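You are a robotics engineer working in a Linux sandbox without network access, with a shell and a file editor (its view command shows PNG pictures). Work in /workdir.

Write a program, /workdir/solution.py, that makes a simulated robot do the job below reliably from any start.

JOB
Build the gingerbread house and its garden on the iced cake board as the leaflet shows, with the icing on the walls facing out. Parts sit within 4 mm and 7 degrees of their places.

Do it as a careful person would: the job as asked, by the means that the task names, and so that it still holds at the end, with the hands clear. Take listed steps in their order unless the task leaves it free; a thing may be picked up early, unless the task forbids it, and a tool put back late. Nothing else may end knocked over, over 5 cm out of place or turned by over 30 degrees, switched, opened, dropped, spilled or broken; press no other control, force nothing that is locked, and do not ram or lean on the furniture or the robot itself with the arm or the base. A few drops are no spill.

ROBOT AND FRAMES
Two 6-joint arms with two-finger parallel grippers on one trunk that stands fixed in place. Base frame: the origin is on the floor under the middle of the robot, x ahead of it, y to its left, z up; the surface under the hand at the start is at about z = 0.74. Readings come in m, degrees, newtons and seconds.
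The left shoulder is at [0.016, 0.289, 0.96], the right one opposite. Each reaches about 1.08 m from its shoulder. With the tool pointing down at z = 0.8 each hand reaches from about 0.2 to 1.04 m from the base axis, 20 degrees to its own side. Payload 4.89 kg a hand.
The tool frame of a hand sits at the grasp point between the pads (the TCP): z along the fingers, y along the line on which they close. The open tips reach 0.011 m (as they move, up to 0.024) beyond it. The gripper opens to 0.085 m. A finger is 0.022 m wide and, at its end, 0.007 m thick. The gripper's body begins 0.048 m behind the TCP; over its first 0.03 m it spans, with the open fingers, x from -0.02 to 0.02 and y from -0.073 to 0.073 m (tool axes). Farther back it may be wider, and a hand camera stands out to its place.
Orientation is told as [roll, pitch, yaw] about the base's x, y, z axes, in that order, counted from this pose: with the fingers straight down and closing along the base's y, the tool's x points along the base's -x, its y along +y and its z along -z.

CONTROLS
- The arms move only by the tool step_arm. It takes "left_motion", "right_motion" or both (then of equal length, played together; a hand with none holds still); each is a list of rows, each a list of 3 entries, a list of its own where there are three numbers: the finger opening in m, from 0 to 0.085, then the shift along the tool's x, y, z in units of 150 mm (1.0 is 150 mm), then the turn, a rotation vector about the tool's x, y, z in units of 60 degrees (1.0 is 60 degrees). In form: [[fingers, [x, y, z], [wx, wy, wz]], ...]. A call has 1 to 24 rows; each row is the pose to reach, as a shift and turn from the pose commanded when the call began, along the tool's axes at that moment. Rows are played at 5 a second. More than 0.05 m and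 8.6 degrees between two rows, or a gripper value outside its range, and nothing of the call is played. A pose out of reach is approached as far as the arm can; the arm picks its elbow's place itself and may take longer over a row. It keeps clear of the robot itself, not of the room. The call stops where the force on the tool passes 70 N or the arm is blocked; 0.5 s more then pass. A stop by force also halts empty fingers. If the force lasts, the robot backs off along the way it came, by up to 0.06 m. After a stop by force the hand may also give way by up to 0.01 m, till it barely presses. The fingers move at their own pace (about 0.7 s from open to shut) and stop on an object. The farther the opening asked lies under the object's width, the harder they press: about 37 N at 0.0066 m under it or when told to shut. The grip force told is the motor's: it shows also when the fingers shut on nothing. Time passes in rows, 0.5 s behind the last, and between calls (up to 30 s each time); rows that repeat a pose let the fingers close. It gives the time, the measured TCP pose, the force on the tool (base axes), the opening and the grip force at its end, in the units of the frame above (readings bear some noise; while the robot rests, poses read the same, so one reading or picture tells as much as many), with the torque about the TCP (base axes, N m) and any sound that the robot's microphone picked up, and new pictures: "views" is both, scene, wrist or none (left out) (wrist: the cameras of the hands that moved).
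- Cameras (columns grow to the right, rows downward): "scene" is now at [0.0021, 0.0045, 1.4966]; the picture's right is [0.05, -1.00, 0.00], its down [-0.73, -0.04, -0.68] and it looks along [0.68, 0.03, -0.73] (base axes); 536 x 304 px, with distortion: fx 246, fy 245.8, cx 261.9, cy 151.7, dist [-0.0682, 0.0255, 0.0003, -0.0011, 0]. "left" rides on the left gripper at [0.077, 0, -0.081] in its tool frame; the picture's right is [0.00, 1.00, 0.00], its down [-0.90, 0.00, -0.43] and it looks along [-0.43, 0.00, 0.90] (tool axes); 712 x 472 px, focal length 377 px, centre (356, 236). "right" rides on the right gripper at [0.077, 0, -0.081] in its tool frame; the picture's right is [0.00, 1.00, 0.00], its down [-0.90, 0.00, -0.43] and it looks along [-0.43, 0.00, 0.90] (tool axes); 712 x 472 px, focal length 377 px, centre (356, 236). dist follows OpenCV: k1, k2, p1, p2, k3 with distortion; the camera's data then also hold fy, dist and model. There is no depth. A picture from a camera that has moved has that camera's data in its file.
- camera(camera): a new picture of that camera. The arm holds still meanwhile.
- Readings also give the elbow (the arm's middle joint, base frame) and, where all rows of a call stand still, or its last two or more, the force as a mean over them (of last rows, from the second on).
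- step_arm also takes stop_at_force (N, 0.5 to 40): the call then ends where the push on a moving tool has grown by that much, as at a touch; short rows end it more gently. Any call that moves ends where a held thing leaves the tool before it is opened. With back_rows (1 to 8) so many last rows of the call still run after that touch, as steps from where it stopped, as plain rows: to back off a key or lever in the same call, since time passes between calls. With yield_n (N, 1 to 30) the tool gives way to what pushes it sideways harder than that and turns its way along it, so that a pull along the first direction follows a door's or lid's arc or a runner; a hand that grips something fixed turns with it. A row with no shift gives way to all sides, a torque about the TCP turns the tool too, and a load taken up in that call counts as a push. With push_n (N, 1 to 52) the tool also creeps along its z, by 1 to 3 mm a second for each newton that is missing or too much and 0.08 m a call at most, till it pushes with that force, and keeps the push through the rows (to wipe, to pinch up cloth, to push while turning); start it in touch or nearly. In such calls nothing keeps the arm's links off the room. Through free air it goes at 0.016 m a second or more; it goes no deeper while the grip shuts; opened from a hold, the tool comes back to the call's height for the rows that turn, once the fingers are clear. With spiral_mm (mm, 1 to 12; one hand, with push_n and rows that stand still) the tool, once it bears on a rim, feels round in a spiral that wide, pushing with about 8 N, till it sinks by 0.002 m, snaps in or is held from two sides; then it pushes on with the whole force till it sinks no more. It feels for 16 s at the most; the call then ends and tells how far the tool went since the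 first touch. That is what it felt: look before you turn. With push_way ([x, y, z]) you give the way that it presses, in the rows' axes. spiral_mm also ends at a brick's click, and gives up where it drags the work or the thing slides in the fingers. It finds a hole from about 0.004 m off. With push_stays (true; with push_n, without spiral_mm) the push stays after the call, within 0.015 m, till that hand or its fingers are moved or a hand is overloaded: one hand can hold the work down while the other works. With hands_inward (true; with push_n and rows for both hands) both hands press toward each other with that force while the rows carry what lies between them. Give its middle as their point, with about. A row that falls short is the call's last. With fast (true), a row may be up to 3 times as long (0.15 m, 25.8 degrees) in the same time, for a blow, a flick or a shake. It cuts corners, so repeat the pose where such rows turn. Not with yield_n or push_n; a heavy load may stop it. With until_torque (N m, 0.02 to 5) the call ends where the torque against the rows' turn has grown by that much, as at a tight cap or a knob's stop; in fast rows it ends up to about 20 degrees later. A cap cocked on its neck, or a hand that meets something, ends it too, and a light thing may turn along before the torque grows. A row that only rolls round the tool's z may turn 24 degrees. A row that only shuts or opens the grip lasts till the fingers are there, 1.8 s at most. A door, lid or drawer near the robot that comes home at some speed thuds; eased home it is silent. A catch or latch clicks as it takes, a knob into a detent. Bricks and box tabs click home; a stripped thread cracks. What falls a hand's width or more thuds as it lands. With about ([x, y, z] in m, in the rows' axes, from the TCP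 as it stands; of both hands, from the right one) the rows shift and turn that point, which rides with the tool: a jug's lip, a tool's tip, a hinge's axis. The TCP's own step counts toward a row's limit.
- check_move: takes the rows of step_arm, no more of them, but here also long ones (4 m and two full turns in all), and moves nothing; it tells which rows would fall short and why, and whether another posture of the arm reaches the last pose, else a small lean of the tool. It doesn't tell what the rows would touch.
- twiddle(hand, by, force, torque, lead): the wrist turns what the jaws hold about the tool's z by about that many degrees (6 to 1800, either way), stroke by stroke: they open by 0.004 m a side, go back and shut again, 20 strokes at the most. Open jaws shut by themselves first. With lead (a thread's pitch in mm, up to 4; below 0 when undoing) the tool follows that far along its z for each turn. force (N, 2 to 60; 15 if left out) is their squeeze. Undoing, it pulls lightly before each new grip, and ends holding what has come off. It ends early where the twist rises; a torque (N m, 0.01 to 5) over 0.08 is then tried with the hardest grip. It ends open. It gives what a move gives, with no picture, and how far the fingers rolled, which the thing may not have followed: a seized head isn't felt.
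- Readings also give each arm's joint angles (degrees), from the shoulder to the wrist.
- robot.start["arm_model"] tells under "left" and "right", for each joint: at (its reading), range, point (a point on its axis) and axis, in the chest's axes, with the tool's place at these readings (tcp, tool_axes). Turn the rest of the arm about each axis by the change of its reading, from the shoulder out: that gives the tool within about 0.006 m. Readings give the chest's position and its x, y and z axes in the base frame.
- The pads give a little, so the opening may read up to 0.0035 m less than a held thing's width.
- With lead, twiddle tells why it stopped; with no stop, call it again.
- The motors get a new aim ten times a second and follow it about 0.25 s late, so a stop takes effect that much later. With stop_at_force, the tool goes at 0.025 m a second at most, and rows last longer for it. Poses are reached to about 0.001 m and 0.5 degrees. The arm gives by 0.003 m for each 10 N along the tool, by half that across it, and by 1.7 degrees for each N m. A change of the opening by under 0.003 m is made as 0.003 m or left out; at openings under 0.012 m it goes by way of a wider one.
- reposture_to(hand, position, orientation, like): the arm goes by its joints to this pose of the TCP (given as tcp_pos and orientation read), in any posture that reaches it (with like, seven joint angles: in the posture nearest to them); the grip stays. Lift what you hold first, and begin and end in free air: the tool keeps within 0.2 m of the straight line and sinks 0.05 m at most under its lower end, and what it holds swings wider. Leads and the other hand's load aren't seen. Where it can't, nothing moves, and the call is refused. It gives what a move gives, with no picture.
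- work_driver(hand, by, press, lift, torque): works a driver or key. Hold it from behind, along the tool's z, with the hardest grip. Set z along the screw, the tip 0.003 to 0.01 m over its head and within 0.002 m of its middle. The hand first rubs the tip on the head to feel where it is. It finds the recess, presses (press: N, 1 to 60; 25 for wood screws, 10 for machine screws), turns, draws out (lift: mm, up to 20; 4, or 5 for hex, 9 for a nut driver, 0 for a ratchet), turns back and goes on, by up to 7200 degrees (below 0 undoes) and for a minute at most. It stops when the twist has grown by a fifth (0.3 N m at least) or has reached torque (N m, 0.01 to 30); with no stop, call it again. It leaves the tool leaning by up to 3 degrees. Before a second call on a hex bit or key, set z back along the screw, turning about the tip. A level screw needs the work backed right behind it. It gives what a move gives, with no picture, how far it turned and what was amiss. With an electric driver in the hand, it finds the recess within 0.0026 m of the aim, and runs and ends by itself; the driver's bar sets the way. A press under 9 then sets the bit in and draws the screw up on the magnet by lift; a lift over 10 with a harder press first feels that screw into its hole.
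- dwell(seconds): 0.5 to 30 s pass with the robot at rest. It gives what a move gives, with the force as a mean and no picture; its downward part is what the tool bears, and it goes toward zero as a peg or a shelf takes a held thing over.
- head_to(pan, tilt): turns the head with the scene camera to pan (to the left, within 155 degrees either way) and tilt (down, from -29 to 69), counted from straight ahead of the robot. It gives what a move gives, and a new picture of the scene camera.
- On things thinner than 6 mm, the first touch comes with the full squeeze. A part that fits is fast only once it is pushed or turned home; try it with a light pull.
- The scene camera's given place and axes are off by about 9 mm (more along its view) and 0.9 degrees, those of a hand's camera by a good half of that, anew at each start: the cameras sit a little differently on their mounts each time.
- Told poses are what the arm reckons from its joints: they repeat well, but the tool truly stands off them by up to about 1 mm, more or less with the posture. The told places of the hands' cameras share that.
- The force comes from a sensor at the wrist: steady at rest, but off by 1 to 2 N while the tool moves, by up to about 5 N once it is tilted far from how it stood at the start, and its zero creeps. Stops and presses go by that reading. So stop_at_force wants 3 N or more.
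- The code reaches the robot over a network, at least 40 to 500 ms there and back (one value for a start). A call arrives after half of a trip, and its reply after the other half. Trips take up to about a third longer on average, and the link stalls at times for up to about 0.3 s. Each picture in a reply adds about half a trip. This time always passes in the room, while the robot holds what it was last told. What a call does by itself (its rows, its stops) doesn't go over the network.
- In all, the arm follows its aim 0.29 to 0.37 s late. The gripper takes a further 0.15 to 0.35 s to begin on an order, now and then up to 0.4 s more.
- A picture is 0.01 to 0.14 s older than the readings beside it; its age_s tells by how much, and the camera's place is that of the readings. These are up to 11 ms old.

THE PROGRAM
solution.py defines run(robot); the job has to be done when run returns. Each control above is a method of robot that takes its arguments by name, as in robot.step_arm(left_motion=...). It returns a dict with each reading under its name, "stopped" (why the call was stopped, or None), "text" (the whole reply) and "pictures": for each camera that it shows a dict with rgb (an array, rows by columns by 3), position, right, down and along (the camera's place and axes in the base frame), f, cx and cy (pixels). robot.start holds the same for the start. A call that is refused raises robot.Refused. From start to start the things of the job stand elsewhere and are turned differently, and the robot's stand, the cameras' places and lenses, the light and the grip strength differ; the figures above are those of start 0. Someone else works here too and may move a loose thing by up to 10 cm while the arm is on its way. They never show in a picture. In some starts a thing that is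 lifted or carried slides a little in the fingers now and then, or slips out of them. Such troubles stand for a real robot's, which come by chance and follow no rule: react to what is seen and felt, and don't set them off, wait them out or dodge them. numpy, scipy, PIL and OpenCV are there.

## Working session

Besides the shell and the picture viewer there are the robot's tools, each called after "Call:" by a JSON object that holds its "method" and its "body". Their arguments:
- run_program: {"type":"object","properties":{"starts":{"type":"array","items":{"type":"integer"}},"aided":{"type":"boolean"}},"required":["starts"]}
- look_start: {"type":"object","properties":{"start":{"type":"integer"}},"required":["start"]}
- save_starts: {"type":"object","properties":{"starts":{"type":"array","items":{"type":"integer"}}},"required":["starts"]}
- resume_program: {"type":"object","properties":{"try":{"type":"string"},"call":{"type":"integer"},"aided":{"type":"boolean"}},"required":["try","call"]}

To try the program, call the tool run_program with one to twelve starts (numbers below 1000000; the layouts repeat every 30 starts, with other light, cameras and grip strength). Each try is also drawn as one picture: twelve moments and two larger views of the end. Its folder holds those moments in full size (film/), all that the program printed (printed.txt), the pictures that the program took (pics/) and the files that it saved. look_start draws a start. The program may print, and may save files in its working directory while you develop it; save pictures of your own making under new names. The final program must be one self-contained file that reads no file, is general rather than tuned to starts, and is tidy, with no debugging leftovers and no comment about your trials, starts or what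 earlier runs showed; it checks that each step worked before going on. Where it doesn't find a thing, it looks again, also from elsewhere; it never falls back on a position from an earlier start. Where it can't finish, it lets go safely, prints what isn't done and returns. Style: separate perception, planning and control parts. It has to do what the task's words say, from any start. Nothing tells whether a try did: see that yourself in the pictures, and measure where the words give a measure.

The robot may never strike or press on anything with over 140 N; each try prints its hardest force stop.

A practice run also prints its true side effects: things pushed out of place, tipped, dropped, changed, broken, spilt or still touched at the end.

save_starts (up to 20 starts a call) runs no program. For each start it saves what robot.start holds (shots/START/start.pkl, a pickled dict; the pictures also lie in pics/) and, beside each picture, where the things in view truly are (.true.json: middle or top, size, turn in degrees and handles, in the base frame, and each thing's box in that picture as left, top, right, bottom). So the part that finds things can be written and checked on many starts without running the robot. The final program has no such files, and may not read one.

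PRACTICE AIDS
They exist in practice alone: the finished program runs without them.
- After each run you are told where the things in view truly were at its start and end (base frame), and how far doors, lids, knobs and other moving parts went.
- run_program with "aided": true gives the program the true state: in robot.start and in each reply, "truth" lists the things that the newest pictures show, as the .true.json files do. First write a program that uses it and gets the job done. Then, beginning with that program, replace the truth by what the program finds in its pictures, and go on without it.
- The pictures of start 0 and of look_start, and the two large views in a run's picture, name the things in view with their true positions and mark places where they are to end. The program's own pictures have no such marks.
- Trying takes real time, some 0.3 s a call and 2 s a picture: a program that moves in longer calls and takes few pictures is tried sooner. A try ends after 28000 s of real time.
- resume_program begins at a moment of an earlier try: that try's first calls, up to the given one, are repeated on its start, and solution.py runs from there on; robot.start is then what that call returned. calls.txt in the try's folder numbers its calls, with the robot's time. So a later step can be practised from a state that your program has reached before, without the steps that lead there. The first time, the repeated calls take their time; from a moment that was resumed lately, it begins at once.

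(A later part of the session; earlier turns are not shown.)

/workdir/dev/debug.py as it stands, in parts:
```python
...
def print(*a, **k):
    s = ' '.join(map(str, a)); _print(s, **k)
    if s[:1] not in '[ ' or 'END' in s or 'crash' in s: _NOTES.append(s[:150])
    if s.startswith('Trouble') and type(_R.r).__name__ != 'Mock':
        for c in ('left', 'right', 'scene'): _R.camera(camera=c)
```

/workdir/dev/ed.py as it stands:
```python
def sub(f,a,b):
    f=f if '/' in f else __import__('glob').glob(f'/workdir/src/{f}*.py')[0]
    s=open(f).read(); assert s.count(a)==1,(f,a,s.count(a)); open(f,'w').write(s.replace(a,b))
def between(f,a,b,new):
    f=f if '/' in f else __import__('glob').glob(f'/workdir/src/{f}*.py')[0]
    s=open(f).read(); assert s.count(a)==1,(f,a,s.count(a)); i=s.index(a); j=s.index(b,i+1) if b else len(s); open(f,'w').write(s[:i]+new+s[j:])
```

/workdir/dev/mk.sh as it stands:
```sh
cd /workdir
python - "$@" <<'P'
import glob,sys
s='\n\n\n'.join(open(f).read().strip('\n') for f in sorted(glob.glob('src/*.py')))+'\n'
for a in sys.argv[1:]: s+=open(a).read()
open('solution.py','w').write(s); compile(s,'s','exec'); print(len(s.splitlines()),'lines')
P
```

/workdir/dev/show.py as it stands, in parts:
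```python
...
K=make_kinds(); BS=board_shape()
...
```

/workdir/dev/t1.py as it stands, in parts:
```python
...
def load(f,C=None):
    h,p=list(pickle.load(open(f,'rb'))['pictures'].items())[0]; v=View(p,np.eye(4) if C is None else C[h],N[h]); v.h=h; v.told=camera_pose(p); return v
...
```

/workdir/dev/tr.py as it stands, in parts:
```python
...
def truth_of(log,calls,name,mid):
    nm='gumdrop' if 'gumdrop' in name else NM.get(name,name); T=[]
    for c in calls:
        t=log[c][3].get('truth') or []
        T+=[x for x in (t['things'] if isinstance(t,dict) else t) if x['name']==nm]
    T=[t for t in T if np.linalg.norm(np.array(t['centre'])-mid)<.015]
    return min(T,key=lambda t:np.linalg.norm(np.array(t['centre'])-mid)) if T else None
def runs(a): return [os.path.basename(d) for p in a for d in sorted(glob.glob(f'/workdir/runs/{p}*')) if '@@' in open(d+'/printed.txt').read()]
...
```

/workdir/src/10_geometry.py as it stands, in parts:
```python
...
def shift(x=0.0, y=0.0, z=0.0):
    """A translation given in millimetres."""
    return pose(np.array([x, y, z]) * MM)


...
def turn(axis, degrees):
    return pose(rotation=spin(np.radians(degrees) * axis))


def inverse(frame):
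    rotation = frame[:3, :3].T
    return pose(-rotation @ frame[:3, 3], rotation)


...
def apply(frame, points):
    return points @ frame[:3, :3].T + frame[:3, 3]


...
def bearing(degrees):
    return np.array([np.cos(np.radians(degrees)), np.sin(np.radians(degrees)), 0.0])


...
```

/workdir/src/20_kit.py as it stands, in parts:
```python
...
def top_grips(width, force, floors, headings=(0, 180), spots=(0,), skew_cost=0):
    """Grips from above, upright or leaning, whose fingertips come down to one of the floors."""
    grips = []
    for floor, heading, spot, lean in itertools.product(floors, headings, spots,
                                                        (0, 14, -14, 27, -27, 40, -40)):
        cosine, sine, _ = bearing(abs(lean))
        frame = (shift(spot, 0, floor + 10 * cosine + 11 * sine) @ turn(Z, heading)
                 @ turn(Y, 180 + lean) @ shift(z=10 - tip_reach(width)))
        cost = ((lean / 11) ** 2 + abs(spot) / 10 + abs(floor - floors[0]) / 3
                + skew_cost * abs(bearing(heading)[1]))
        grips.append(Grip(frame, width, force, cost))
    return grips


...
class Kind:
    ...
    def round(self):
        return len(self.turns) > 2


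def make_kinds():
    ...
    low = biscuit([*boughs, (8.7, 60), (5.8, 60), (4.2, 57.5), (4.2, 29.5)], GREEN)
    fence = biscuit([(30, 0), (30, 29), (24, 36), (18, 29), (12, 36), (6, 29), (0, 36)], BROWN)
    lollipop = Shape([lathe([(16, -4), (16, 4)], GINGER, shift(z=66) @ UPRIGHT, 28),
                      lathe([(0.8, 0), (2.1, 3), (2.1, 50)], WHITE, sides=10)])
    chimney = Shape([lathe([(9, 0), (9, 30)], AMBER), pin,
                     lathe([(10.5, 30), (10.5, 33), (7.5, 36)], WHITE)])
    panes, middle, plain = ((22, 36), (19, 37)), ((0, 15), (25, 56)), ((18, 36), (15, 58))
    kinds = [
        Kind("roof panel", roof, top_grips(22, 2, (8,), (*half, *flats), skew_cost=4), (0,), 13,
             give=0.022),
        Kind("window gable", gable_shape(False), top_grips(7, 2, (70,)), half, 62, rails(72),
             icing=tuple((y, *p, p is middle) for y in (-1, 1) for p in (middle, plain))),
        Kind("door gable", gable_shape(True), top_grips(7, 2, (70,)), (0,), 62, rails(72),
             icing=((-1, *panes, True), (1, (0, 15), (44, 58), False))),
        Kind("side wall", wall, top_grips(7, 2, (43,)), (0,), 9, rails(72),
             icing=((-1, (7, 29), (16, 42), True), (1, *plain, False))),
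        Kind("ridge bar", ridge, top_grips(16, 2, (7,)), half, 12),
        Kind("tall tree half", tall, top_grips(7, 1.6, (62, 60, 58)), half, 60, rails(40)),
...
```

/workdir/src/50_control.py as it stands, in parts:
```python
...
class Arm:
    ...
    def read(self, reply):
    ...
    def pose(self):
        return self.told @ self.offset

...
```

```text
truly, at the start (base frame, m): iced cake board middle [0.642, 0.03, 0.752], turned 80.0 degrees; side wall middle [0.64, 0.375, 0.781], turned -90.0 degrees; side wall middle [0.69, 0.375, 0.781], turned -90.0 degrees; door gable middle [0.75, 0.375, 0.799], turned -90.0 degrees; window gable middle [0.81, 0.375, 0.799], turned -90.0 degrees; roof panel middle [0.551, 0.451, 0.761], turned -87.0 degrees; roof panel middle [0.59, -0.28, 0.761], turned -90.0 degrees; chocolate ridge bar middle [0.665, 0.25, 0.763], turned -90.0 degrees; gumdrop middle [0.695, -0.33, 0.777], turned -90.0 degrees; gumdrop middle [0.695, -0.18, 0.777], turned -90.0 degrees; gumdrop middle [0.695, -0.28, 0.777], turned -90.0 degrees; wafer chimney middle [0.695, -0.23, 0.785], turned -90.0 degrees; swirl lollipop middle [0.696, -0.38, 0.794], turned -90.0 degrees; low tree half middle [0.76, -0.195, 0.78], turned -90.0 degrees; tall tree half middle [0.81, -0.195, 0.789], turned -90.0 degrees; low tree half middle [0.76, -0.28, 0.78], turned -90.0 degrees
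truly, at the end (base frame, m): iced cake board middle [0.642, 0.03, 0.752], turned 80.0 degrees; side wall middle [0.607, -0.009, 0.779], turned -10.0 degrees; side wall middle [0.623, 0.08, 0.779], turned 170.0 degrees; door gable middle [0.659, 0.028, 0.797], turned 80.0 degrees; window gable middle [0.571, 0.044, 0.797], turned -100.0 degrees; roof panel middle [0.624, 0.086, 0.825], turned 170.0 degrees; roof panel middle [0.606, -0.015, 0.825], turned -10.0 degrees; chocolate ridge bar middle [0.614, 0.035, 0.846], turned -100.0 degrees; gumdrop middle [0.661, 0.026, 0.863], turned -40.0 degrees; gumdrop middle [0.63, 0.032, 0.863], turned -71.0 degrees; gumdrop middle [0.598, 0.038, 0.863], turned -71.0 degrees; wafer chimney middle [0.568, 0.043, 0.871], turned -71.0 degrees; swirl lollipop middle [0.732, 0.136, 0.789], turned -101.0 degrees; low tree half middle [0.594, -0.075, 0.778], turned -101.0 degrees; tall tree half middle [0.634, 0.146, 0.787], turned -10.0 degrees; low tree half middle [0.634, 0.146, 0.778], turned -100.0 degrees
                                                                                                                                                                                                                                                                                                                                                                                                                                                     
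                                                                                                                                                                                                                                                                                                                                                                                                                                                                                                                    
                                                                                                                                                                                                                                                                                                                                                                                                                                                                                                                    
                                                                                                                                                                                                                                                                                                                                                                                                                                                                                                                    
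                                                                                                                                                                                                                                                                                                                                                                                                                                                                                                                    
18 of 18 parts are built in.
[454 904s c102] END built 18

start 159: the program ran to its end; ended at 796 s after 423 calls; force stops 0; side effects: none; picture: runs/027_start159/film.png
truly, at the start (base frame, m): iced cake board middle [0.585, 0.027, 0.752], turned -89.0 degrees; side wall middle [0.537, 0.377, 0.781], turned -85.0 degrees; side wall middle [0.587, 0.382, 0.781], turned -85.0 degrees; door gable middle [0.647, 0.387, 0.799], turned -85.0 degrees; window gable middle [0.707, 0.392, 0.799], turned -85.0 degrees; roof panel middle [0.443, 0.384, 0.761], turned 113.0 degrees; roof panel middle [0.49, -0.28, 0.761], turned -90.0 degrees; chocolate ridge bar middle [0.573, 0.255, 0.763], turned -85.0 degrees; gumdrop middle [0.595, -0.33, 0.777], turned -90.0 degrees; gumdrop middle [0.595, -0.18, 0.777], turned -90.0 degrees; gumdrop middle [0.595, -0.28, 0.777], turned -90.0 degrees; wafer chimney middle [0.595, -0.23, 0.785], turned -90.0 degrees; swirl lollipop middle [0.596, -0.38, 0.794], turned -90.0 degrees; low tree half middle [0.66, -0.195, 0.78], turned -90.0 degrees; tall tree half middle [0.71, -0.195, 0.789], turned -90.0 degrees; low tree half middle [0.66, -0.28, 0.78], turned -90.0 degrees
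truly, at the end (base frame, m): iced cake board middle [0.585, 0.027, 0.752], turned -89.0 degrees; side wall middle [0.613, 0.072, 0.779], turned -179.0 degrees; side wall middle [0.614, -0.018, 0.779], turned 1.0 degrees; door gable middle [0.568, 0.026, 0.797], turned -90.0 degrees; window gable middle [0.658, 0.028, 0.797], turned -90.0 degrees; roof panel middle [0.613, 0.078, 0.825], turned -179.0 degrees; roof panel middle [0.613, -0.024, 0.825], turned 1.0 degrees; chocolate ridge bar middle [0.613, 0.027, 0.846], turned -89.0 degrees; gumdrop middle [0.565, 0.026, 0.863], turned -29.0 degrees; gumdrop middle [0.597, 0.027, 0.863], turned -60.0 degrees; gumdrop middle [0.629, 0.027, 0.863], turned -59.0 degrees; wafer chimney middle [0.661, 0.026, 0.871], turned -58.0 degrees; swirl lollipop middle [0.52, -0.095, 0.789], turned -89.0 degrees; low tree half middle [0.612, 0.139, 0.778], turned -89.0 degrees; tall tree half middle [0.612, 0.139, 0.787], turned 1.0 degrees; low tree half middle [0.615, -0.084, 0.778], turned -89.0 degrees
                                                                                                                                                                                                                                                                                                                                                                                                                                                      
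                                                                                                                                                                                                                                                                                                                                                                                                                                                                                                                    
                                                                                                                                                                                                                                                                                                                                                                                                                                                                                                                    
                                                                                                                                                                                                                                                                                                                                                                                                                                                                                                                    
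                                                                                                                                                                                                                                                                                                                                                                                                                                                                                                                    
18 of 18 parts are built in.
[423 796s c99] END built 18

start 160: the program ran to its end; ended at 831 s after 442 calls; force stops 0; side effects: none; picture: runs/027_start160/film.png
truly, at the start (base frame, m): iced cake board middle [0.594, 0.081, 0.752], turned -84.0 degrees; side wall middle [0.54, 0.425, 0.781], turned -90.0 degrees; side wall middle [0.59, 0.425, 0.781], turned -90.0 degrees; door gable middle [0.65, 0.425, 0.799], turned -90.0 degrees; window gable middle [0.71, 0.425, 0.799], turned -90.0 degrees; roof panel middle [0.455, 0.455, 0.761], turned 95.0 degrees; roof panel middle [0.49, -0.23, 0.761], turned -90.0 degrees; chocolate ridge bar middle [0.565, 0.3, 0.763], turned -90.0 degrees; gumdrop middle [0.595, -0.28, 0.777], turned -90.0 degrees; gumdrop middle [0.595, -0.13, 0.777], turned -90.0 degrees; gumdrop middle [0.595, -0.23, 0.777], turned -90.0 degrees; wafer chimney middle [0.595, -0.18, 0.785], turned -90.0 degrees; swirl lollipop middle [0.596, -0.33, 0.794], turned -90.0 degrees; low tree half middle [0.66, -0.145, 0.78], turned -90.0 degrees; tall tree half middle [0.71, -0.145, 0.789], turned -90.0 degrees; low tree half middle [0.66, -0.23, 0.78], turned -90.0 degrees
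truly, at the end (base frame, m): iced cake board middle [0.594, 0.081, 0.752], turned -84.0 degrees; side wall middle [0.617, 0.128, 0.779], turned -175.0 degrees; side wall middle [0.626, 0.039, 0.779], turned 5.0 degrees; door gable middle [0.577, 0.079, 0.797], turned -84.0 degrees; window gable middle [0.666, 0.087, 0.797], turned -84.0 degrees; roof panel middle [0.617, 0.134, 0.825], turned -175.0 degrees; roof panel middle [0.626, 0.032, 0.825], turned 5.0 degrees; chocolate ridge bar middle [0.622, 0.083, 0.846], turned -84.0 degrees; gumdrop middle [0.575, 0.078, 0.863], turned -24.0 degrees; gumdrop middle [0.606, 0.081, 0.863], turned -54.0 degrees; gumdrop middle [0.638, 0.084, 0.863], turned -54.0 degrees; wafer chimney middle [0.669, 0.087, 0.871], turned -85.0 degrees; swirl lollipop middle [0.538, -0.046, 0.789], turned -85.0 degrees; low tree half middle [0.61, 0.196, 0.778], turned -84.0 degrees; tall tree half middle [0.633, -0.027, 0.787], turned -174.0 degrees; low tree half middle [0.633, -0.028, 0.778], turned -84.0 degrees
                                                                                                                                                                                                                                                                                                                                                                                                                                                     
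                                                                                                                                                                                                                                                                                                                                                                                                                                                                                                                    
                                                                                                                                                                                                                                                                                                                                                                                                                                                                                                                    
                                                                                                                                                                                                                                                                                                                                                                                                                                                                                                                    
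                                                                                                                                                                                                                                                                                                                                                                                                                                                                                                                    
18 of 18 parts are built in.
[442 831s c104] END built 18

start 177: the program ran to its end; ended at 1243 s after 604 calls; force stops 0; side effects: none; picture: runs/027_start177/film.png
truly, at the start (base frame, m): iced cake board middle [0.663, 0.046, 0.752], turned 176.0 degrees; side wall middle [0.64, 0.428, 0.781], turned -76.0 degrees; side wall middle [0.689, 0.441, 0.781], turned -76.0 degrees; door gable middle [0.747, 0.456, 0.799], turned -76.0 degrees; window gable middle [0.805, 0.471, 0.799], turned -76.0 degrees; roof panel middle [0.552, 0.395, 0.761], turned 90.0 degrees; roof panel middle [0.593, -0.189, 0.761], turned -111.0 degrees; chocolate ridge bar middle [0.696, 0.314, 0.763], turned -76.0 degrees; gumdrop middle [0.695, -0.28, 0.777], turned -90.0 degrees; gumdrop middle [0.695, -0.13, 0.777], turned -90.0 degrees; gumdrop middle [0.695, -0.23, 0.777], turned -90.0 degrees; wafer chimney middle [0.695, -0.18, 0.785], turned -90.0 degrees; swirl lollipop middle [0.696, -0.33, 0.794], turned -90.0 degrees; low tree half middle [0.76, -0.145, 0.78], turned -90.0 degrees; tall tree half middle [0.81, -0.145, 0.789], turned -90.0 degrees; low tree half middle [0.76, -0.23, 0.78], turned -90.0 degrees
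truly, at the end (base frame, m): iced cake board middle [0.663, 0.046, 0.752], turned 176.0 degrees; side wall middle [0.706, 0.016, 0.779], turned 86.0 degrees; side wall middle [0.616, 0.021, 0.779], turned -94.0 degrees; door gable middle [0.664, 0.063, 0.797], turned 177.0 degrees; window gable middle [0.657, -0.027, 0.797], turned 177.0 degrees; roof panel middle [0.61, 0.022, 0.825], turned -94.0 degrees; roof panel middle [0.712, 0.016, 0.825], turned 86.0 degrees; chocolate ridge bar middle [0.661, 0.019, 0.846], turned 176.0 degrees; gumdrop middle [0.664, 0.066, 0.863], turned -64.0 degrees; gumdrop middle [0.662, 0.034, 0.863], turned -64.0 degrees; gumdrop middle [0.66, 0.002, 0.863], turned -65.0 degrees; wafer chimney middle [0.657, -0.031, 0.871], turned -64.0 degrees; swirl lollipop middle [0.546, 0.124, 0.789], turned -4.0 degrees; low tree half middle [0.772, 0.011, 0.778], turned -4.0 degrees; tall tree half middle [0.773, 0.011, 0.787], turned -94.0 degrees; low tree half middle [0.549, 0.025, 0.778], turned -4.0 degrees
                                                                                                                                                                                
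                                                                                                                                                                                                                                                                                                                                                                                                                                                                                                                    
                                                                                                                                                                                                                                                                                                                                                                                                                                                                                                                    
                                                                                                                                                                                                                                                                                                                                                                                                                                                                                                                    
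                                                                                                                                                                                                                                                                                                                                                                                                                                                                                                                    
Trouble: the fingers got no hold of the roof panel.
Trouble: the fingers got no hold of the roof panel.
Trouble: the fingers got no hold of the roof panel.
Trouble: the fingers got no hold of the roof panel.
Trouble: the fingers got no hold of the roof panel.
18 of 18 parts are built in.
[604 1243s c123] END built 18

start 183: the program ran to its end; ended at 982 s after 441 calls; force stops 0; side effects: none; picture: runs/027_start183/film.png
truly, at the start (base frame, m): iced cake board middle [0.687, -0.085, 0.752], turned 90.0 degrees; side wall middle [0.623, 0.286, 0.781], turned -93.0 degrees; side wall middle [0.673, 0.284, 0.781], turned -93.0 degrees; door gable middle [0.733, 0.281, 0.799], turned -93.0 degrees; window gable middle [0.793, 0.278, 0.799], turned -93.0 degrees; roof panel middle [0.55, 0.29, 0.761], turned -93.0 degrees; roof panel middle [0.596, -0.435, 0.761], turned -176.0 degrees; chocolate ridge bar middle [0.567, 0.158, 0.763], turned -62.0 degrees; gumdrop middle [0.695, -0.43, 0.777], turned -90.0 degrees; gumdrop middle [0.695, -0.28, 0.777], turned -90.0 degrees; gumdrop middle [0.695, -0.38, 0.777], turned -90.0 degrees; wafer chimney middle [0.695, -0.33, 0.785], turned -90.0 degrees; swirl lollipop middle [0.696, -0.48,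 0.794], turned -90.0 degrees; low tree half middle [0.76, -0.295, 0.78], turned -90.0 degrees; tall tree half middle [0.81, -0.295, 0.789], turned -90.0 degrees; low tree half middle [0.76, -0.38, 0.78], turned -90.0 degrees
truly, at the end (base frame, m): iced cake board middle [0.687, -0.085, 0.752], turned 90.0 degrees; side wall middle [0.659, -0.129, 0.779], turned 0.0 degrees; side wall middle [0.659, -0.039, 0.779], turned -180.0 degrees; door gable middle [0.704, -0.084, 0.797], turned 90.0 degrees; window gable middle [0.614, -0.084, 0.797], turned -90.0 degrees; roof panel middle [0.659, -0.033, 0.825], turned -180.0 degrees; roof panel middle [0.66, -0.135, 0.825], turned 0.0 degrees; chocolate ridge bar middle [0.659, -0.084, 0.846], turned -90.0 degrees; gumdrop middle [0.708, -0.085, 0.863], turned -31.0 degrees; gumdrop middle [0.676, -0.085, 0.863], turned -61.0 degrees; gumdrop middle [0.644, -0.085, 0.863], turned -61.0 degrees; wafer chimney middle [0.613, -0.084, 0.871], turned -60.0 degrees; swirl lollipop middle [0.755, 0.039, 0.789], turned -90.0 degrees; low tree half middle [0.659, -0.196, 0.778], turned -90.0 degrees; tall tree half middle [0.659, -0.196, 0.787], turned 0.0 degrees; low tree half middle [0.659, 0.027, 0.778], turned -90.0 degrees
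                                                                                                                                                                                                                                                                                                                                                                                                          
                                                                                                                                                                                                                                                                                                                                                                                                                                                                                                                    
                                                                                                                                                                                                                                                                                                                                                                                                                                                                                                                    
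                                                                                                                                                                                                                                                                                                                                                                                                                                                                                                                    
                                                                                                                                                                                                                                                                                                                                                                                                                                                                                                                    
Trouble: the ridge bar isn't where it was.
18 of 18 parts are built in.
[441 982s c102] END built 18
```

```bash
cd /workdir && cp -r src old/src_027; for s in 150 151 154 177; do grep -v '^@@' runs/027_start$s/printed.txt | sed -n '/PLAN 5 /,/PLAN 7/p' | grep -v 'search\|Trouble' | cut -c1-150 | sed 's/^\[[^]]*\] *//; s/fingers 21.1//; s/pick agr.*err//' | awk '/^ /{printf "%s;",$0;next}{print ""; printf "%s",$0}'; echo; done; cat dev/pinch.py; python dev/pinch.py 026 027
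```

```text
PLAN 5 roof panel left lean 14 at [ 3.3  0.7 33.9] rolls 94 -60 cost 10.0 [ 0.1 -0.2 -0.2  0.1 -0.1  0.1]; 21.1 1.4; 21.8 1.1;
PLAN 5 roof panel left lean 14 at [ 3.3  0.7 33.9] rolls -86 120 cost 10.7 [ 0.2 -0.1 -0.2 -0.  -0.   0.2];
PLAN 5 roof panel left lean 14 at [ 2.8  1.9 33.9] rolls 116 -36 cost 10.9 [-0.1 -0.7 -0.5 -0.   0.1 -0.1];
PLAN 5 roof panel left lean 14 at [ 2.8  1.9 33.9] rolls -64 144 cost 11.7 [-0.2  0.  -0.1 -0.2  0.2  0.3]; 21.8 1.1;
PLAN 5 roof panel left lean 14 at [ 1.9  2.8 33.9] rolls 137 -12 cost 12.2 [-0.1  0.   0.1  0.  -0.1 -0. ]; 21.1 1.7;
PLAN 5 roof panel left lean 27 at [ 6.4 -0.  34.4] rolls 88 -74 cost 12.6 [ 0.2  0.4 -0.8  0.1  0.   0.1]; 21.8 1.6; 21.8 2.2;
rel [-0.9 -0.5 24.7  0.1  2.8  0.3] slid [ 0.5  0.1  0.2  0.  -2.7 -0.2] agr 0.85 0.93 cov 0.89 board 0.95 0.89 off 0.4 0.4
rel [ 1.2  0.1 -0.2  0.1  0.3  0.1] slid [ 0.5  0.2 -0.   0.  -2.9 -0.2] agr 0.78 0.92 cov 0.90 board 0.90 0.89 off 0.4 0.6
rel [ 1.3 -1.2 -0.3  0.2  0.3  0.1] slid [1.8 0.3] agr 0.86 0.91 cov 0.96 board 0.91 0.90 off 0.3 0.5
PLAN 6 roof panel right lean 0 at [ 0. -0. 32.] rolls 89 70 cost 5.0 [ 0.1 -0.1 -0.3 -0.1 -0.   0.3]; 21.8 1.7; 21.8 2.1;
rel [ 0.3 -1.5 26.2 -0.2  0.   0.9] slid [-0.2  0.   0.3 -0.2  0.2 -0.4] agr 0.96 0.82 cov 0.92 board 0.86 0.95 off 0.4 0.9
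rel [ 0.3  0.   0.2  0.1 -0.1  0.4] slid [-0.4  0.1  0.1 -0.3  0.5 -0.6] agr 0.34 0.73 cov 0.89 board 0.86 0.93 off 0.6 0.8
rel [ 0.4 -1.1  0.2  0.5 -0.   0. ] slid [1.5 0.5] agr 0.54 0.69 cov 0.99 board 0.87 0.93 off 0.5 0.9
PLAN 7 chimney right lean 0 at [ 0. -0. 44.] rolls 50 42 cost 3.9

PLAN 5 roof panel left lean 0 at [-0.  0. 32.] rolls -103 -77 cost 4.9 [-0.3  0.  -0.2 -0.2  0.4 -0.1]; 21.5 2.0; 21.5 1.2; 21.5 1.3; 21.5 2.4;
rel [-0.6  0.5 25.5 -0.5  0.1  0. ] slid [ 0.5  0.1 -0.4  0.1 -0.2  0.1] agr 0.83 0.67 cov 0.91 board 0.89 0.80 off 0.7 0.2
rel [-0.2 -0.4  0.1 -0.1  0.  -0.1] slid [ 0.4  0.2 -0.4  0.3 -0.2  0.2] agr 0.74 0.66 cov 0.92 board 0.90 0.85 off 0.8 0.2
rel [-0.2 -1.5 -0.1 -0.1 -0.1 -0. ] slid [1.6 0.7] agr 0.78 0.79 cov 0.96 board 0.87 0.87 off 0.9 0.3
PLAN 6 roof panel left lean 14 at [ 1.9  2.8 33.9] rolls -3 -26 cost 14.5 [-0.5  0.   0.  -0.1 -0.   0.1];
PLAN 6 roof panel left lean 14 at [ 0.7  3.3 33.9] rolls 20 -3 cost 15.3 [ 0.4  0.2 -1.1 -0.3  0.3  0.3];
PLAN 6 roof panel left lean 27 at [ 6.2  1.2 34.4] rolls -52 -75 cost 15.9 [ 0.8 -0.6  0.3  0.1 -0.   0.1];
PLAN 6 roof panel left lean 27 at [ 5.3  3.5 34.4] rolls -27 -50 cost 16.6 [ 0.3  0.5 -0.3 -0.1 -0.3  0.5]; 21.1 2.0;
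rel [ 1.1  1.6 25.1  0.3  0.2  0.6] slid [ 0.6  0.3 -0.9  0.   0.3 -0.3] agr 0.84 0.00 cov 0.83 board 0.89 0.92 off 0.6 0.4
rel [-0.2  0.1  0.2  0.1 -0.1 -0.3] slid [ 0.7  0.4 -1.   0.2  0.  -0.3] agr 0.64 0.61 cov 0.81 board 0.93 0.92 off 0.7 0.4
rel [-0.5 -1.7 -0.4  0.2  0.  -0.1] slid [2.2 0.6] agr 0.74 0.72 cov 0.97 board 0.93 0.93 off 0.7 0.4
PLAN 7 chimney right lean 14 at [ 1.9 -2.8 45.9] rolls 26 30 cost 7.0

PLAN 5 roof panel right lean 0 at [ 0. -0. 32.] rolls 89 61 cost 5.4 [-0.3 -0.  -0.3 -0.2  0.1 -0. ]; 21.6 1.5; 21.6 1.4; 21.6 1.4;
rel [ 0.   1.7 25.9 -0.3 -0.2 -0.2] slid [ 0.2 -0.  -0.2 -0.3  0.2 -0.1] agr 0.96 0.92 cov 0.92 board 0.85 0.95 off 0.1 0.3
rel [-0.6  0.3  0.6 -0.3 -0.5 -0.1] slid [ 0.1  0.1 -0.3 -0.3  0.4 -0.1] agr 0.32 0.83 cov 0.90 board 0.85 0.93 off 0.1 0.3
rel [-1.1 -1.3 -0.2 -0.3 -0.1 -0. ] slid [1.7 0.3] agr 0.50 0.86 cov 0.97 board 0.84 0.94 off 0.2 0.2
PLAN 6 roof panel left lean 27 at [ 6.2  1.2 34.4] rolls 45 110 cost 14.0 [ 0.1 -0.3 -0.1  0.1  0.2 -0.1];
PLAN 6 roof panel left lean 14 at [ 1.9  2.8 33.9] rolls -81 -21 cost 14.0 [-0.8  0.3  0.   0.  -0.2 -0.1]; 21.2 1.3;
PLAN 6 roof panel left lean 27 at [ 6.2  1.2 34.4] rolls -135 -70 cost 14.3 [ 0.8  0.1  0.4  0.  -0.5 -0.3];
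PLAN 6 roof panel left lean 27 at [ 5.3  3.5 34.4] rolls -113 -43 cost 15.1 [-0.2  0.3 -0.3 -0.2  0.  -0.2]; 21.6 1.3; 21.2 1.8;
rel [ 0.1  2.4 25.3  1.1 -1.2 -0.6] slid [ 0.2  0.2 -0.2  0.2  1.5  0.4] agr 0.83 0.79 cov 0.87 board 0.91 0.95 off 0.3 0.3
rel [ 0.  -1.2  0.2  0.1 -0.1 -0.7] slid [-0.1  0.5 -0.5  0.7  1.4  0.7] agr 0.77 0.87 cov 0.86 board 0.95 0.94 off 0.4 0.4
rel [-0.6 -1.3 -0.2  0.1 -0.1 -0.2] slid [1.4 0.2] agr 0.79 0.94 cov 0.98 board 0.97 0.94 off 0.4 0.4
PLAN 7 chimney right lean 0 at [ 0. -0. 44.] rolls 51 56 cost 4.9

PLAN 5 roof panel left lean 14 at [ 1.9  2.8 33.9] rolls -52 -21 cost 11.6 [ 0.1 -0.6 -0.4 -0.   0.3 -0. ]; 21.1 2.0;
PLAN 5 roof panel right lean 14 at [-2.8  1.9 33.9] rolls 23 -144 cost 12.0 [ 0.1  0.3 -0.1 -0.2  0.1 -0. ]; 21.1 1.4;
PLAN 5 roof panel left lean 14 at [ 2.8  1.9 33.9] rolls -76 -45 cost 12.1 [ 0.1 -0.5 -0.4  0.4 -0.3 -0.1];
PLAN 5 roof panel right lean 14 at [-2.8  1.9 33.9] rolls -157 36 cost 12.5 [-0.  -0.4 -0.8 -0.1  0.3  0.1]; 21.1 1.0;
PLAN 5 roof panel left lean 14 at [ 0.7  3.3 33.9] rolls -27 2 cost 12.6 [ 0.3 -0.   0.4  0.2 -0.3  0.1];
PLAN 5 roof panel right lean 27 at [-6.4  0.  34.4] rolls 47 -106 cost 12.7 [ 0.   0.2  0.2  0.   0.2 -0.1]; 21.5 1.7; 21.5 2.0;
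rel [-0.5 -0.5 24.9  0.1 -0.4 -0.4] slid [-0.2  0.2 -0.6 -0.2  0.3  0.1] agr 0.00 0.82 cov 0.95 board 0.94 0.87 off 0.2 0.2
rel [-0.  -0.1  1.2 -0.3  0.   0.1] slid [ 0.4 -0.  -1.8 -0.  -0.   0.2] agr 0.00 0.83 cov 0.94 board 0.93 0.80 off 0.3 0.2
rel [ 0.3 -0.8 -0.5 -0.2 -0.9  0.2] slid [1.1 1.5] agr 0.12 0.90 cov 0.98 board 0.94 0.87 off 0.3 0.3
PLAN 6 roof panel left lean 0 at [-0.  0. 32.] rolls 77 -69 cost 5.7 [ 0.2  1.  -0.4  0.  -0.   0.1]; 22.1 1.4; 21.5 1.9;
rel [-0.6  0.4 25.1 -0.5  0.2  0.2] slid [-0.3 -0.1  0.3  0.2  0.3 -0.1] agr 0.84 0.62 cov 0.97 board 0.90 0.95 off 0.6 0.5
rel [-0.9 -0.2  0.5 -0.   0.4  0. ] slid [-0.3 -0.2  0.1  0.   0.5 -0. ] agr 0.75 0.87 cov 0.98 board 0.87 0.91 off 0.5 0.8
rel [-0.6 -0.6 -0.1 -0.  -0.1 -0.1] slid [0.8 1. ] agr 0.78 0.89 cov 0.98 board 0.93 0.90 off 0.7 0.8
PLAN 7 chimney right lean 0 at [ 0. -0. 44.] rolls 46 60 cost 3.9
"""all pinches of runs: kind, pre-opening, ask, reading, force"""
import sys; _b=sys.argv[1:]; sys.argv=sys.argv[:1]; __name__='x'
exec(open('/workdir/dev/tr.py').read())
rows=[]
for r in runs(_b):
    log,SN,get=load(r); last={'left':85,'right':85}; lastw=dict(last)
    for n,name,kw,o in log:
        if name!='step_arm': continue
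        for h in last:
            if h+'_motion' in kw:
                ask=kw[h+'_motion'][0][0]*1000
                if ask<last[h]-1 and np.abs(kw[h+'_motion'][0][1]).max()<1e-6 and kw[h+'_motion'][1]<=3:
                    rows.append((r,n,h,round(last[h],2),round(lastw[h],1),round(ask,2),round(o[h+'_opening']*1000,1),o[h+'_gripper_force'],o.get('heard')))
                last[h]=ask; lastw[h]=o[h+'_opening']*1000
pickle.dump(rows,open('/tmp/pinch.pkl','wb'))
from collections import defaultdict
D=defaultdict(list)
for r in rows: D[r[5],r[3]].append(r)
for k in sorted(D):
    a=np.array([(x[6],x[7]) for x in D[k]]); print(k,len(a),'w',a[:,0].min(),np.median(a[:,0]),a[:,0].max(),'F',np.percentile(a[:,1],[0,10,50,90,100]),[x[:3] for x in D[k] if x[8]])
(6.3, 13.6) 184 w 6.6 6.8 7.3 F [0.  0.1 2.7 4.2 5.6] []
(6.3, 13.97) 55 w 6.6 6.7 6.9 F [0.2  0.94 2.   2.86 3.8 ] []
(6.3, 14.34) 19 w 6.6 6.7 6.9 F [1.4  1.94 2.9  3.34 3.8 ] []
(6.3, 14.71) 1 w 6.7 6.7 6.7 F [3.3 3.3 3.3 3.3 3.3] []
(13.6, 21.0) 184 w 13.1 13.6 14.1 F [0.  0.  0.1 0.1 0.2] []
(15.1, 22.4) 23 w 15.8 16.0 16.1 F [1.4  1.82 2.6  3.66 4.2 ] []
(15.1, 22.77) 5 w 16.0 16.0 16.1 F [1.5  1.7  2.   2.32 2.4 ] []
(15.1, 23.14) 1 w 16.0 16.0 16.0 F [1.6 1.6 1.6 1.6 1.6] []
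(15.1, 23.51) 1 w 16.0 16.0 16.0 F [2. 2. 2. 2. 2.] []
(16.0, 23.3) 69 w 16.3 16.6 16.8 F [0.2  0.4  0.8  1.22 1.7 ] []
(16.0, 23.67) 65 w 16.3 16.5 16.9 F [0.   0.34 1.3  1.9  2.4 ] []
(16.0, 24.04) 30 w 16.3 16.4 16.8 F [0.6  1.7  2.05 2.4  2.8 ] []
(16.0, 24.41) 1 w 16.4 16.4 16.4 F [1.7 1.7 1.7 1.7 1.7] []
(19.75, 27.05) 23 w 20.3 20.4 20.5 F [0.1  0.76 2.2  2.88 3.6 ] []
(19.75, 27.42) 7 w 20.3 20.4 20.5 F [1.6  1.72 1.8  2.1  2.4 ] []
(21.1, 28.4) 64 w 21.1 21.6 22.1 F [0.  0.4 1.4 2.2 2.8] []
(21.1, 28.77) 52 w 21.1 21.6 22.1 F [0.  0.1 0.7 2.  2.8] []
(21.1, 29.14) 43 w 21.2 21.6 22.1 F [0.   0.   0.6  2.18 2.6 ] []
(21.1, 29.51) 34 w 21.3 21.6 22.1 F [0.   0.   0.25 1.54 1.9 ] []
(21.1, 29.88) 30 w 21.2 21.6 22.1 F [0.   0.   0.15 1.62 2.4 ] []
(21.1, 30.25) 24 w 21.5 21.6 21.8 F [0.  0.  0.1 1.4 2.4] []
(21.1, 30.62) 20 w 21.2 21.5 22.0 F [0.   0.   0.1  0.66 1.8 ] []
(21.1, 30.99) 18 w 21.3 21.55 21.8 F [0.  0.  0.1 0.5 1.4] []
(22.4, 30.0) 23 w 22.6 22.8 22.9 F [0.  0.  0.1 0.1 0.2] []
(23.3, 30.9) 69 w 23.0 23.2 23.5 F [0.  0.  0.1 0.1 0.2] []
(27.05, 34.65) 23 w 26.4 27.2 27.7 F [0.  0.  0.1 0.2 0.2] []
(28.4, 36.0) 64 w 27.9 28.6 28.9 F [0.  0.  0.1 0.1 0.2] []
(30.85, 38.15) 23 w 31.2 31.5 31.7 F [0.6  0.92 1.2  1.58 1.7 ] []
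(30.85, 38.52) 17 w 31.4 31.6 31.7 F [0.1  0.16 0.6  0.84 1.  ] []
(30.85, 38.89) 17 w 31.3 31.6 31.7 F [0.2 0.3 0.9 1.8 2. ] []
(30.85, 39.26) 12 w 31.1 31.3 31.6 F [0.4  0.42 1.3  1.6  2.  ] []
(30.85, 39.63) 4 w 31.1 31.55 31.6 F [0.7  0.76 1.05 1.62 1.8 ] []
(30.85, 40.0) 2 w 31.6 31.6 31.6 F [0.4 0.4 0.4 0.4 0.4] []
(30.85, 40.37) 2 w 31.2 31.25 31.3 F [0.9  0.94 1.1  1.26 1.3 ] []
(38.15, 45.75) 23 w 37.4 38.0 38.9 F [0.  0.  0.1 0.1 0.2] []
(59.1, 66.4) 46 w 59.8 60.0 60.2 F [0.2  0.4  1.45 2.7  3.5 ] []
(59.1, 66.77) 25 w 59.8 60.0 60.2 F [1.7 1.9 2.7 3.4 3.4] []
(66.4, 74.0) 46 w 66.0 66.7 67.2 F [0.  0.  0.  0.1 0.1] []
```

```bash
cd /workdir && python - <<'E'
exec(open('dev/ed.py').read())
sub('20','''top_grips(22, 2, (8,), (*half, *flats), skew_cost=4), (0,), 13,
             give=0.022),''','''top_grips(22, 2, (8,))
             + top_grips(21.55, 2, (8,), flats, skew_cost=4), (0,), 13, give=0.022),''')
sub('20','''+ skew_cost * abs(bearing(heading)[1]))''','''+ skew_cost * (0.4 + abs(bearing(heading)[1])))''')
E
sh dev/mk.sh dev/debug.py; for s in runs/027* runs/026*; do echo -n "${s: -3} "; grep -v '^@@' $s/printed.txt | grep '] inspect' | tail -1 | python -c "
import sys,re
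r=re.findall(r'([a-z ]+):([\d.]+)/([\d.]+)/([\d.]+)',sys.stdin.read())
print(r and (max((float(b),a) for a,b,c,d in r),max((float(c),a) for a,b,c,d in r),min((float(d),a) for a,b,c,d in r)))"; done
```

```text
2156 lines
150 ((2.1, ' lollip'), (3.3, ' lollip'), (0.56, ' ridge '))
151 ((2.2, ' lollip'), (3.0, ' lollip'), (0.59, ' ridge '))
152 ((2.6, ' lollip'), (5.6, ' lollip'), (0.81, ' ridge '))
154 ((1.7, ' roof p'), (2.2, ' red gu'), (0.72, ' ridge '))
155 ((1.6, ' red gu'), (1.7, ' door g'), (0.58, ' ridge '))
156 ((1.4, ' chimne'), (2.3, ' green '), (0.62, ' ridge '))
157 ((2.2, ' roof p'), (3.0, ' chimne'), (0.68, ' ridge '))
158 ((1.7, ' roof p'), (3.3, ' chimne'), (0.61, ' ridge '))
159 ((3.5, ' lollip'), (3.6, ' lollip'), (0.59, ' ridge '))
160 ((2.2, ' lollip'), (4.6, ' lollip'), (0.63, ' ridge '))
177 ((1.6, ' roof p'), (1.8, ' lollip'), (0.6, ' ridge '))
183 ((2.5, ' lollip'), (4.7, ' lollip'), (0.7, ' ridge '))
140 ((3.3, ' lollip'), (2.9, ' chimne'), (0.62, ' ridge '))
141 ((2.1, ' lollip'), (3.5, ' lollip'), (0.69, ' ridge '))
142 ((3.1, ' lollip'), (4.6, ' lollip'), (0.58, ' ridge '))
143 ((2.0, ' roof p'), (2.2, ' lollip'), (0.62, ' ridge '))
144 ((2.5, ' chimne'), (3.6, ' chimne'), (0.65, ' ridge '))
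145 ((2.1, ' lollip'), (3.7, ' lollip'), (0.63, ' ridge '))
146 ((2.8, ' lollip'), (5.0, ' lollip'), (0.62, ' ridge '))
147 ((2.0, ' lollip'), (3.3, ' chimne'), (0.63, ' ridge '))
148 ((2.0, ' roof p'), (2.7, ' chimne'), (0.64, ' ridge '))
149 ((1.8, ' lollip'), (4.0, ' lollip'), (0.64, ' ridge '))
153 []
163 ((2.2, ' lollip'), (3.5, ' chimne'), (0.57, ' ridge '))
```

View /workdir/runs/027_start150/film.png

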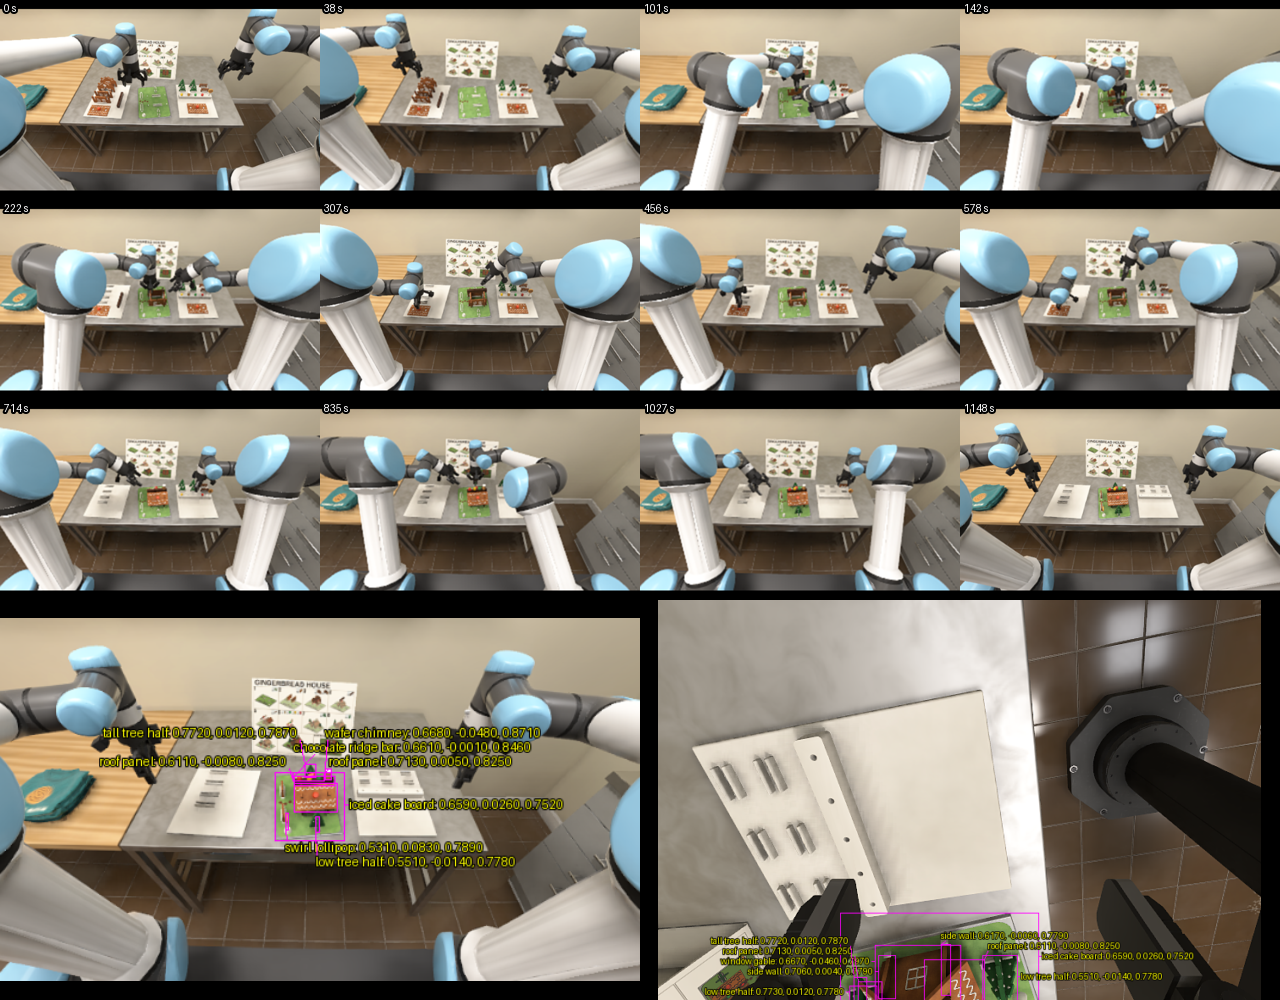

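```bash
cd /workdir && export OMP_NUM_THREADS=1 OPENBLAS_NUM_THREADS=1 && cat > /tmp/f.py <<'E'
import sys; sys.argv=sys.argv[:1]; __name__='x'
exec(open('/workdir/dev/tr.py').read())
np.set_printoptions(precision=1)
for r in runs(['016','017','018','026','027']):
    log,SN,get=load(r)
    def off(e):
        p=[p for n,p,s in e[3] if n=='lollipop'][0]; T=inverse(e[2]@shift(122,-70))@p
        return [apply(T,np.array([0,0,z*.001]))[:2]*1000 for z in (3,16,41)],np.degrees(np.arccos(T[2,2]))
    H=[e for e in SN if any(n=='lollipop' and s=='held' for n,p,s in e[3])]
    if not H: continue
    (a,b,c),t=off(H[-1]); (d,e,f),u=off(SN[-1]); tr=''
    calls=range(int(SN[-1][1][0][0][:3]),len(log)) if 'truth' in log[0][3] else []
    if calls:
        calls=[int(v[0][:3]) for v in SN[-1][1]]; p=[p for n,p,s in SN[-1][3] if n=='lollipop'][0]
        tl=truth_of(log,calls,'lollipop',apply(p,K['lollipop'].shape.middle)); tb=truth_of(log,calls,'iced cake board',SN[-1][2][:3,3])
        if tl and tb: tr=((np.array(tl['centre'])-apply(pose(tb['centre'])@turn(Z,tb['yaw']),np.array([.122,-.07,0])))[:2]*1000,tl['tilt'])
    print(r[-3:],'held',a,b,round(t,1),'end',d,e,f,'%.1f %.1f %.1f'%(np.linalg.norm(e),np.linalg.norm(f),u),*tr)
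E
python /tmp/f.py
```

```text
104 held [0.  1.2] [-0.   0.9] 1.4 end [0.7 1.7] [0.9 1.6] [1.3 1.5] 1.9 2.0 1.0 [-1.8 -2.3] 5
106 held [0.2 0.7] [0.2 0.4] 1.0 end [-2.6  2.5] [-2.3  1.6] [-1.8 -0.1] 2.8 1.8 4.1 [-0.7  2.6] 5
108 held [-0.2 -0.2] [-0.1 -0.3] 0.4 end [ 0.  -0.6] [ 0.5 -0.5] [ 1.5 -0.3] 0.7 1.5 2.3 [-0.7 -2.2] 2
110 held [0.5 0.2] [0.5 0.2] 0.3 end [0.4 0. ] [0.3 0. ] [0.2 0. ] 0.3 0.2 0.3 [-0.4 -0.6] 0
112 held [-0.3 -2.1] [-0.2 -1.7] 1.7 end [-0.3 -1.1] [-0.2 -1. ] [-0.1 -0.7] 1.0 0.7 0.7 [ 0.5 -0.2] 0
113 held [0.  0.3] [0.  0.3] 0.1 end [-0.3 -0.9] [-0.2 -1.7] [-0.1 -3.1] 1.7 3.1 3.3 [-1.7 -0.4] 5
114 held [-0.2 -0.8] [-0.2 -0.8] 0.1 end [-0.3 -0. ] [-0.4 -0.5] [-0.6 -1.5] 0.6 1.6 2.3 [-0.6 -2.1] 3
115 held [ 0.  -0.1] [ 0.  -0.2] 0.1 end [-0.4 -0.6] [0.  0.2] [0.8 1.9] 0.2 2.1 4.3 [ 3.9 -1.8] 4
116 held [0.5 0.5] [0.4 0.5] 0.3 end [ 0.5 -0.6] [ 0.7 -0.7] [ 1.  -0.7] 0.9 1.2 0.8 [-0.9 -0.2] 1
117 held [-0.1  1.3] [-0.1  1.2] 0.5 end [-1.1 -0.7] [-1.  -0.9] [-0.7 -1.1] 1.3 1.3 0.8 [-0.2  1.7] 5
118 held [0.1 0.2] [0.1 0.3] 0.5 end [-0.2 -0.1] [0.7 0.5] [2.5 1.6] 0.9 3.0 4.8 [-3.4 -2.3] 5
119 held [-0.2  0. ] [-0.2 -0. ] 0.4 end [ 0.5 -0.5] [ 1.3 -0.7] [ 2.7 -1. ] 1.5 2.9 3.4 [-0.1 -2.4] 4
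120 held [0.3 0.1] [0.3 0.1] 0.1 end [ 0.3 -0.5] [-0.7 -0.4] [-2.6 -0.1] 0.8 2.6 4.5 [2.6 1.4] 5
121 held [-0.1 -0.3] [-0.2 -0.2] 0.3 end [-0.4 -0.3] [-0.7 -0.2] [-1.3 -0.1] 0.7 1.3 1.4 [-0.5  1.2] 1
122 held [-0.3  0.1] [-0.3  0.1] 0.2 end [ 0.1 -0.2] [-0.1 -0.7] [-0.4 -1.5] 0.7 1.6 2.1 [-0.1  0.2] 2
124 held [0.8 0.1] [0.8 0.1] 0.4 end [-0.4 -0.2] [ 0.5 -0.4] [ 2.1 -0.7] 0.6 2.2 3.9 [ 2. -1.] 4
125 held [ 0.2 -0. ] [0.2 0. ] 0.1 end [-0.1 -0.1] [ 0.3 -0.1] [0.9 0. ] 0.3 0.9 1.5 [ 0.2 -1.5] 1
126 held [0.8 0.4] [0.7 0.4] 0.3 end [0.2 0.6] [-0.2 -0.3] [-1.1 -2.1] 0.4 2.4 4.5 [-2.  1.] 4
127 held [ 0.4 -0.1] [ 0.3 -0.2] 0.8 end [-0.2 -0.3] [0.2 0.4] [1.  1.8] 0.5 2.0 3.6 [ 2.7 -0.6] 3
128 held [0.6 0. ] [ 0.6 -0. ] 0.2 end [-0.7  0.1] [-1.4  0. ] [-2.8 -0.2] 1.4 2.8 3.2
129 held [-0.1  0.3] [-0.   0.3] 0.2 end [-0.   0.4] [-0.   0.4] [-0.1  0.5] 0.4 0.5 0.1
130 held [0.1 0.3] [0.1 0.2] 0.5 end [-0.1 -0.2] [-0.8 -0.2] [-2.  -0.1] 0.8 2.0 2.9
131 held [ 0.2 -0. ] [0.2 0. ] 0.3 end [0.2 0. ] [ 0.5 -0.1] [ 1.2 -0.3] 0.5 1.2 1.6
132 held [0.  0.6] [0.  0.6] 0.1 end [-0.1  0.8] [-0.3 -0.3] [-0.8 -2.2] 0.4 2.4 4.7
133 held [ 0.2 -0.5] [ 0.2 -0.3] 0.8 end [ 0.  -0.6] [ 0.4 -0.5] [ 1.2 -0.4] 0.7 1.3 1.8
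134 held [-0.4  1.1] [-0.3  1. ] 0.6 end [-0.3 -0.1] [-0.1 -0.8] [ 0.4 -2.1] 0.8 2.1 3.1
135 held [0.3 0.1] [0.3 0. ] 0.4 end [-0.3  0. ] [-0.8  0. ] [-1.7  0. ] 0.8 1.7 2.1
136 held [0.2 0.4] [0.2 0.4] 0.4 end [0.4 0.7] [ 0.4 -0.1] [ 0.3 -1.6] 0.4 1.6 3.4
137 held [0.5 0.5] [0.5 0.5] 0.1 end [-0.3 -1.2] [-0.8 -0.1] [-1.7  1.9] 0.8 2.5 5.0
138 held [ 0.2 -0.3] [ 0.2 -0.2] 0.1 end [-0.3 -0.5] [-0.6 -0.5] [-1.2 -0.7] 0.8 1.4 1.5
139 held [0.6 0.1] [0.6 0.1] 0.2 end [ 0.2 -0.3] [ 0.2 -0.8] [ 0.2 -1.8] 0.8 1.8 2.3
140 held [-0.5 -0. ] [-0.5 -0. ] 0.1 end [1.4 0.7] [2.  0.8] [3.2 0.9] 2.1 3.3 2.7
141 held [ 0.9 -0.3] [ 0.8 -0.3] 0.2 end [-0.3 -0.5] [-0.8  0.1] [-1.6  1.3] 0.8 2.1 3.4
142 held [0.3 1.6] [0.3 1.4] 0.8 end [ 0.2 -0.1] [-0.2 -1.1] [-0.9 -2.9] 1.1 3.1 4.6
143 held [-0.2  0.3] [-0.1  0.2] 0.5 end [-0.   0.1] [ 0.3 -0.2] [ 1.  -0.7] 0.4 1.2 1.9
144 held [-0.2 -0. ] [-0.2  0. ] 0.2 end [-0.  -0.1] [ 0.6 -0.1] [ 1.8 -0.1] 0.6 1.8 2.8
145 held [0.6 0.3] [0.6 0.3] 0.2 end [-0.3  0.1] [0.5 0.2] [2.1 0.4] 0.5 2.1 3.7
146 held [0.3 0.1] [0.3 0.2] 0.2 end [ 0.5 -0.1] [-0.6  0.4] [-2.6  1.2] 0.7 2.8 5.0
147 held [0.2 0. ] [0.3 0.1] 0.1 end [-0.1  0.3] [-0.7  0.2] [-2.   0.2] 0.8 2.0 2.9
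148 held [-0.4  0.5] [-0.3  0.4] 0.4 end [-0.3  0.1] [-0.3  0.4] [-0.5  1.1] 0.5 1.2 1.5
149 held [-0.2  0.9] [-0.1  0.8] 0.6 end [0.1 0.9] [-0.3  0. ] [-0.9 -1.6] 0.3 1.8 4.0
163 held [ 0.8 -0.3] [ 0.7 -0.3] 0.2 end [ 0.1 -0.2] [-0.2 -0.8] [-0.8 -2.1] 0.9 2.2 3.1
150 held [0.4 0. ] [0.4 0. ] 0.2 end [ 0.2 -0.5] [-0.6 -0.5] [-2.  -0.6] 0.8 2.1 3.3
151 held [0.6 0.1] [0.6 0.2] 0.4 end [ 0.2 -0.4] [-0.3 -0.9] [-1.3 -1.8] 0.9 2.2 3.0
152 held [-0.4  0.4] [-0.4  0.3] 0.1 end [-0.2 -1.1] [-0.1  0.2] [0.3 2.6] 0.2 2.6 5.6
154 held [-0.5 -0.2] [-0.5 -0.1] 0.4 end [-0.4 -0.3] [-0.2 -0.6] [ 0.3 -1.3] 0.6 1.3 1.9
155 held [0.5 0.3] [0.4 0.3] 0.3 end [-0.2 -0.6] [-0.1 -0.8] [ 0.1 -1.3] 0.8 1.3 1.2
156 held [ 0.8 -0.3] [ 0.7 -0.2] 0.3 end [ 0.2 -0.1] [ 0.5 -0.1] [ 1.2 -0. ] 0.5 1.2 1.6
157 held [-0.1 -0.1] [-0.1 -0.2] 0.3 end [ 0.3 -0.2] [ 0.7 -0.2] [ 1.3 -0.2] 0.7 1.4 1.5
158 held [-0.1  0.6] [-0.1  0.5] 0.5 end [0.1 0.2] [-0.4  0.1] [-1.3  0.1] 0.4 1.3 2.1
159 held [-0.3  0. ] [-0.3  0.1] 0.2 end [-1.8  1.2] [-1.3  1.8] [-0.3  3. ] 2.2 3.0 3.6
160 held [0.4 0.4] [0.3 0.5] 0.4 end [ 0.5 -0.7] [-0.1  0.2] [-1.2  1.8] 0.2 2.2 4.6
177 held [-0.2  0.6] [-0.2  0.5] 0.5 end [-0.4 -0.1] [-0.7 -0.3] [-1.4 -0.8] 0.8 1.6 1.8
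183 held [-0.4  0.3] [-0.3  0.3] 0.3 end [-0.1 -0.7] [0.5 0.2] [1.7 1.9] 0.5 2.5 4.7
```

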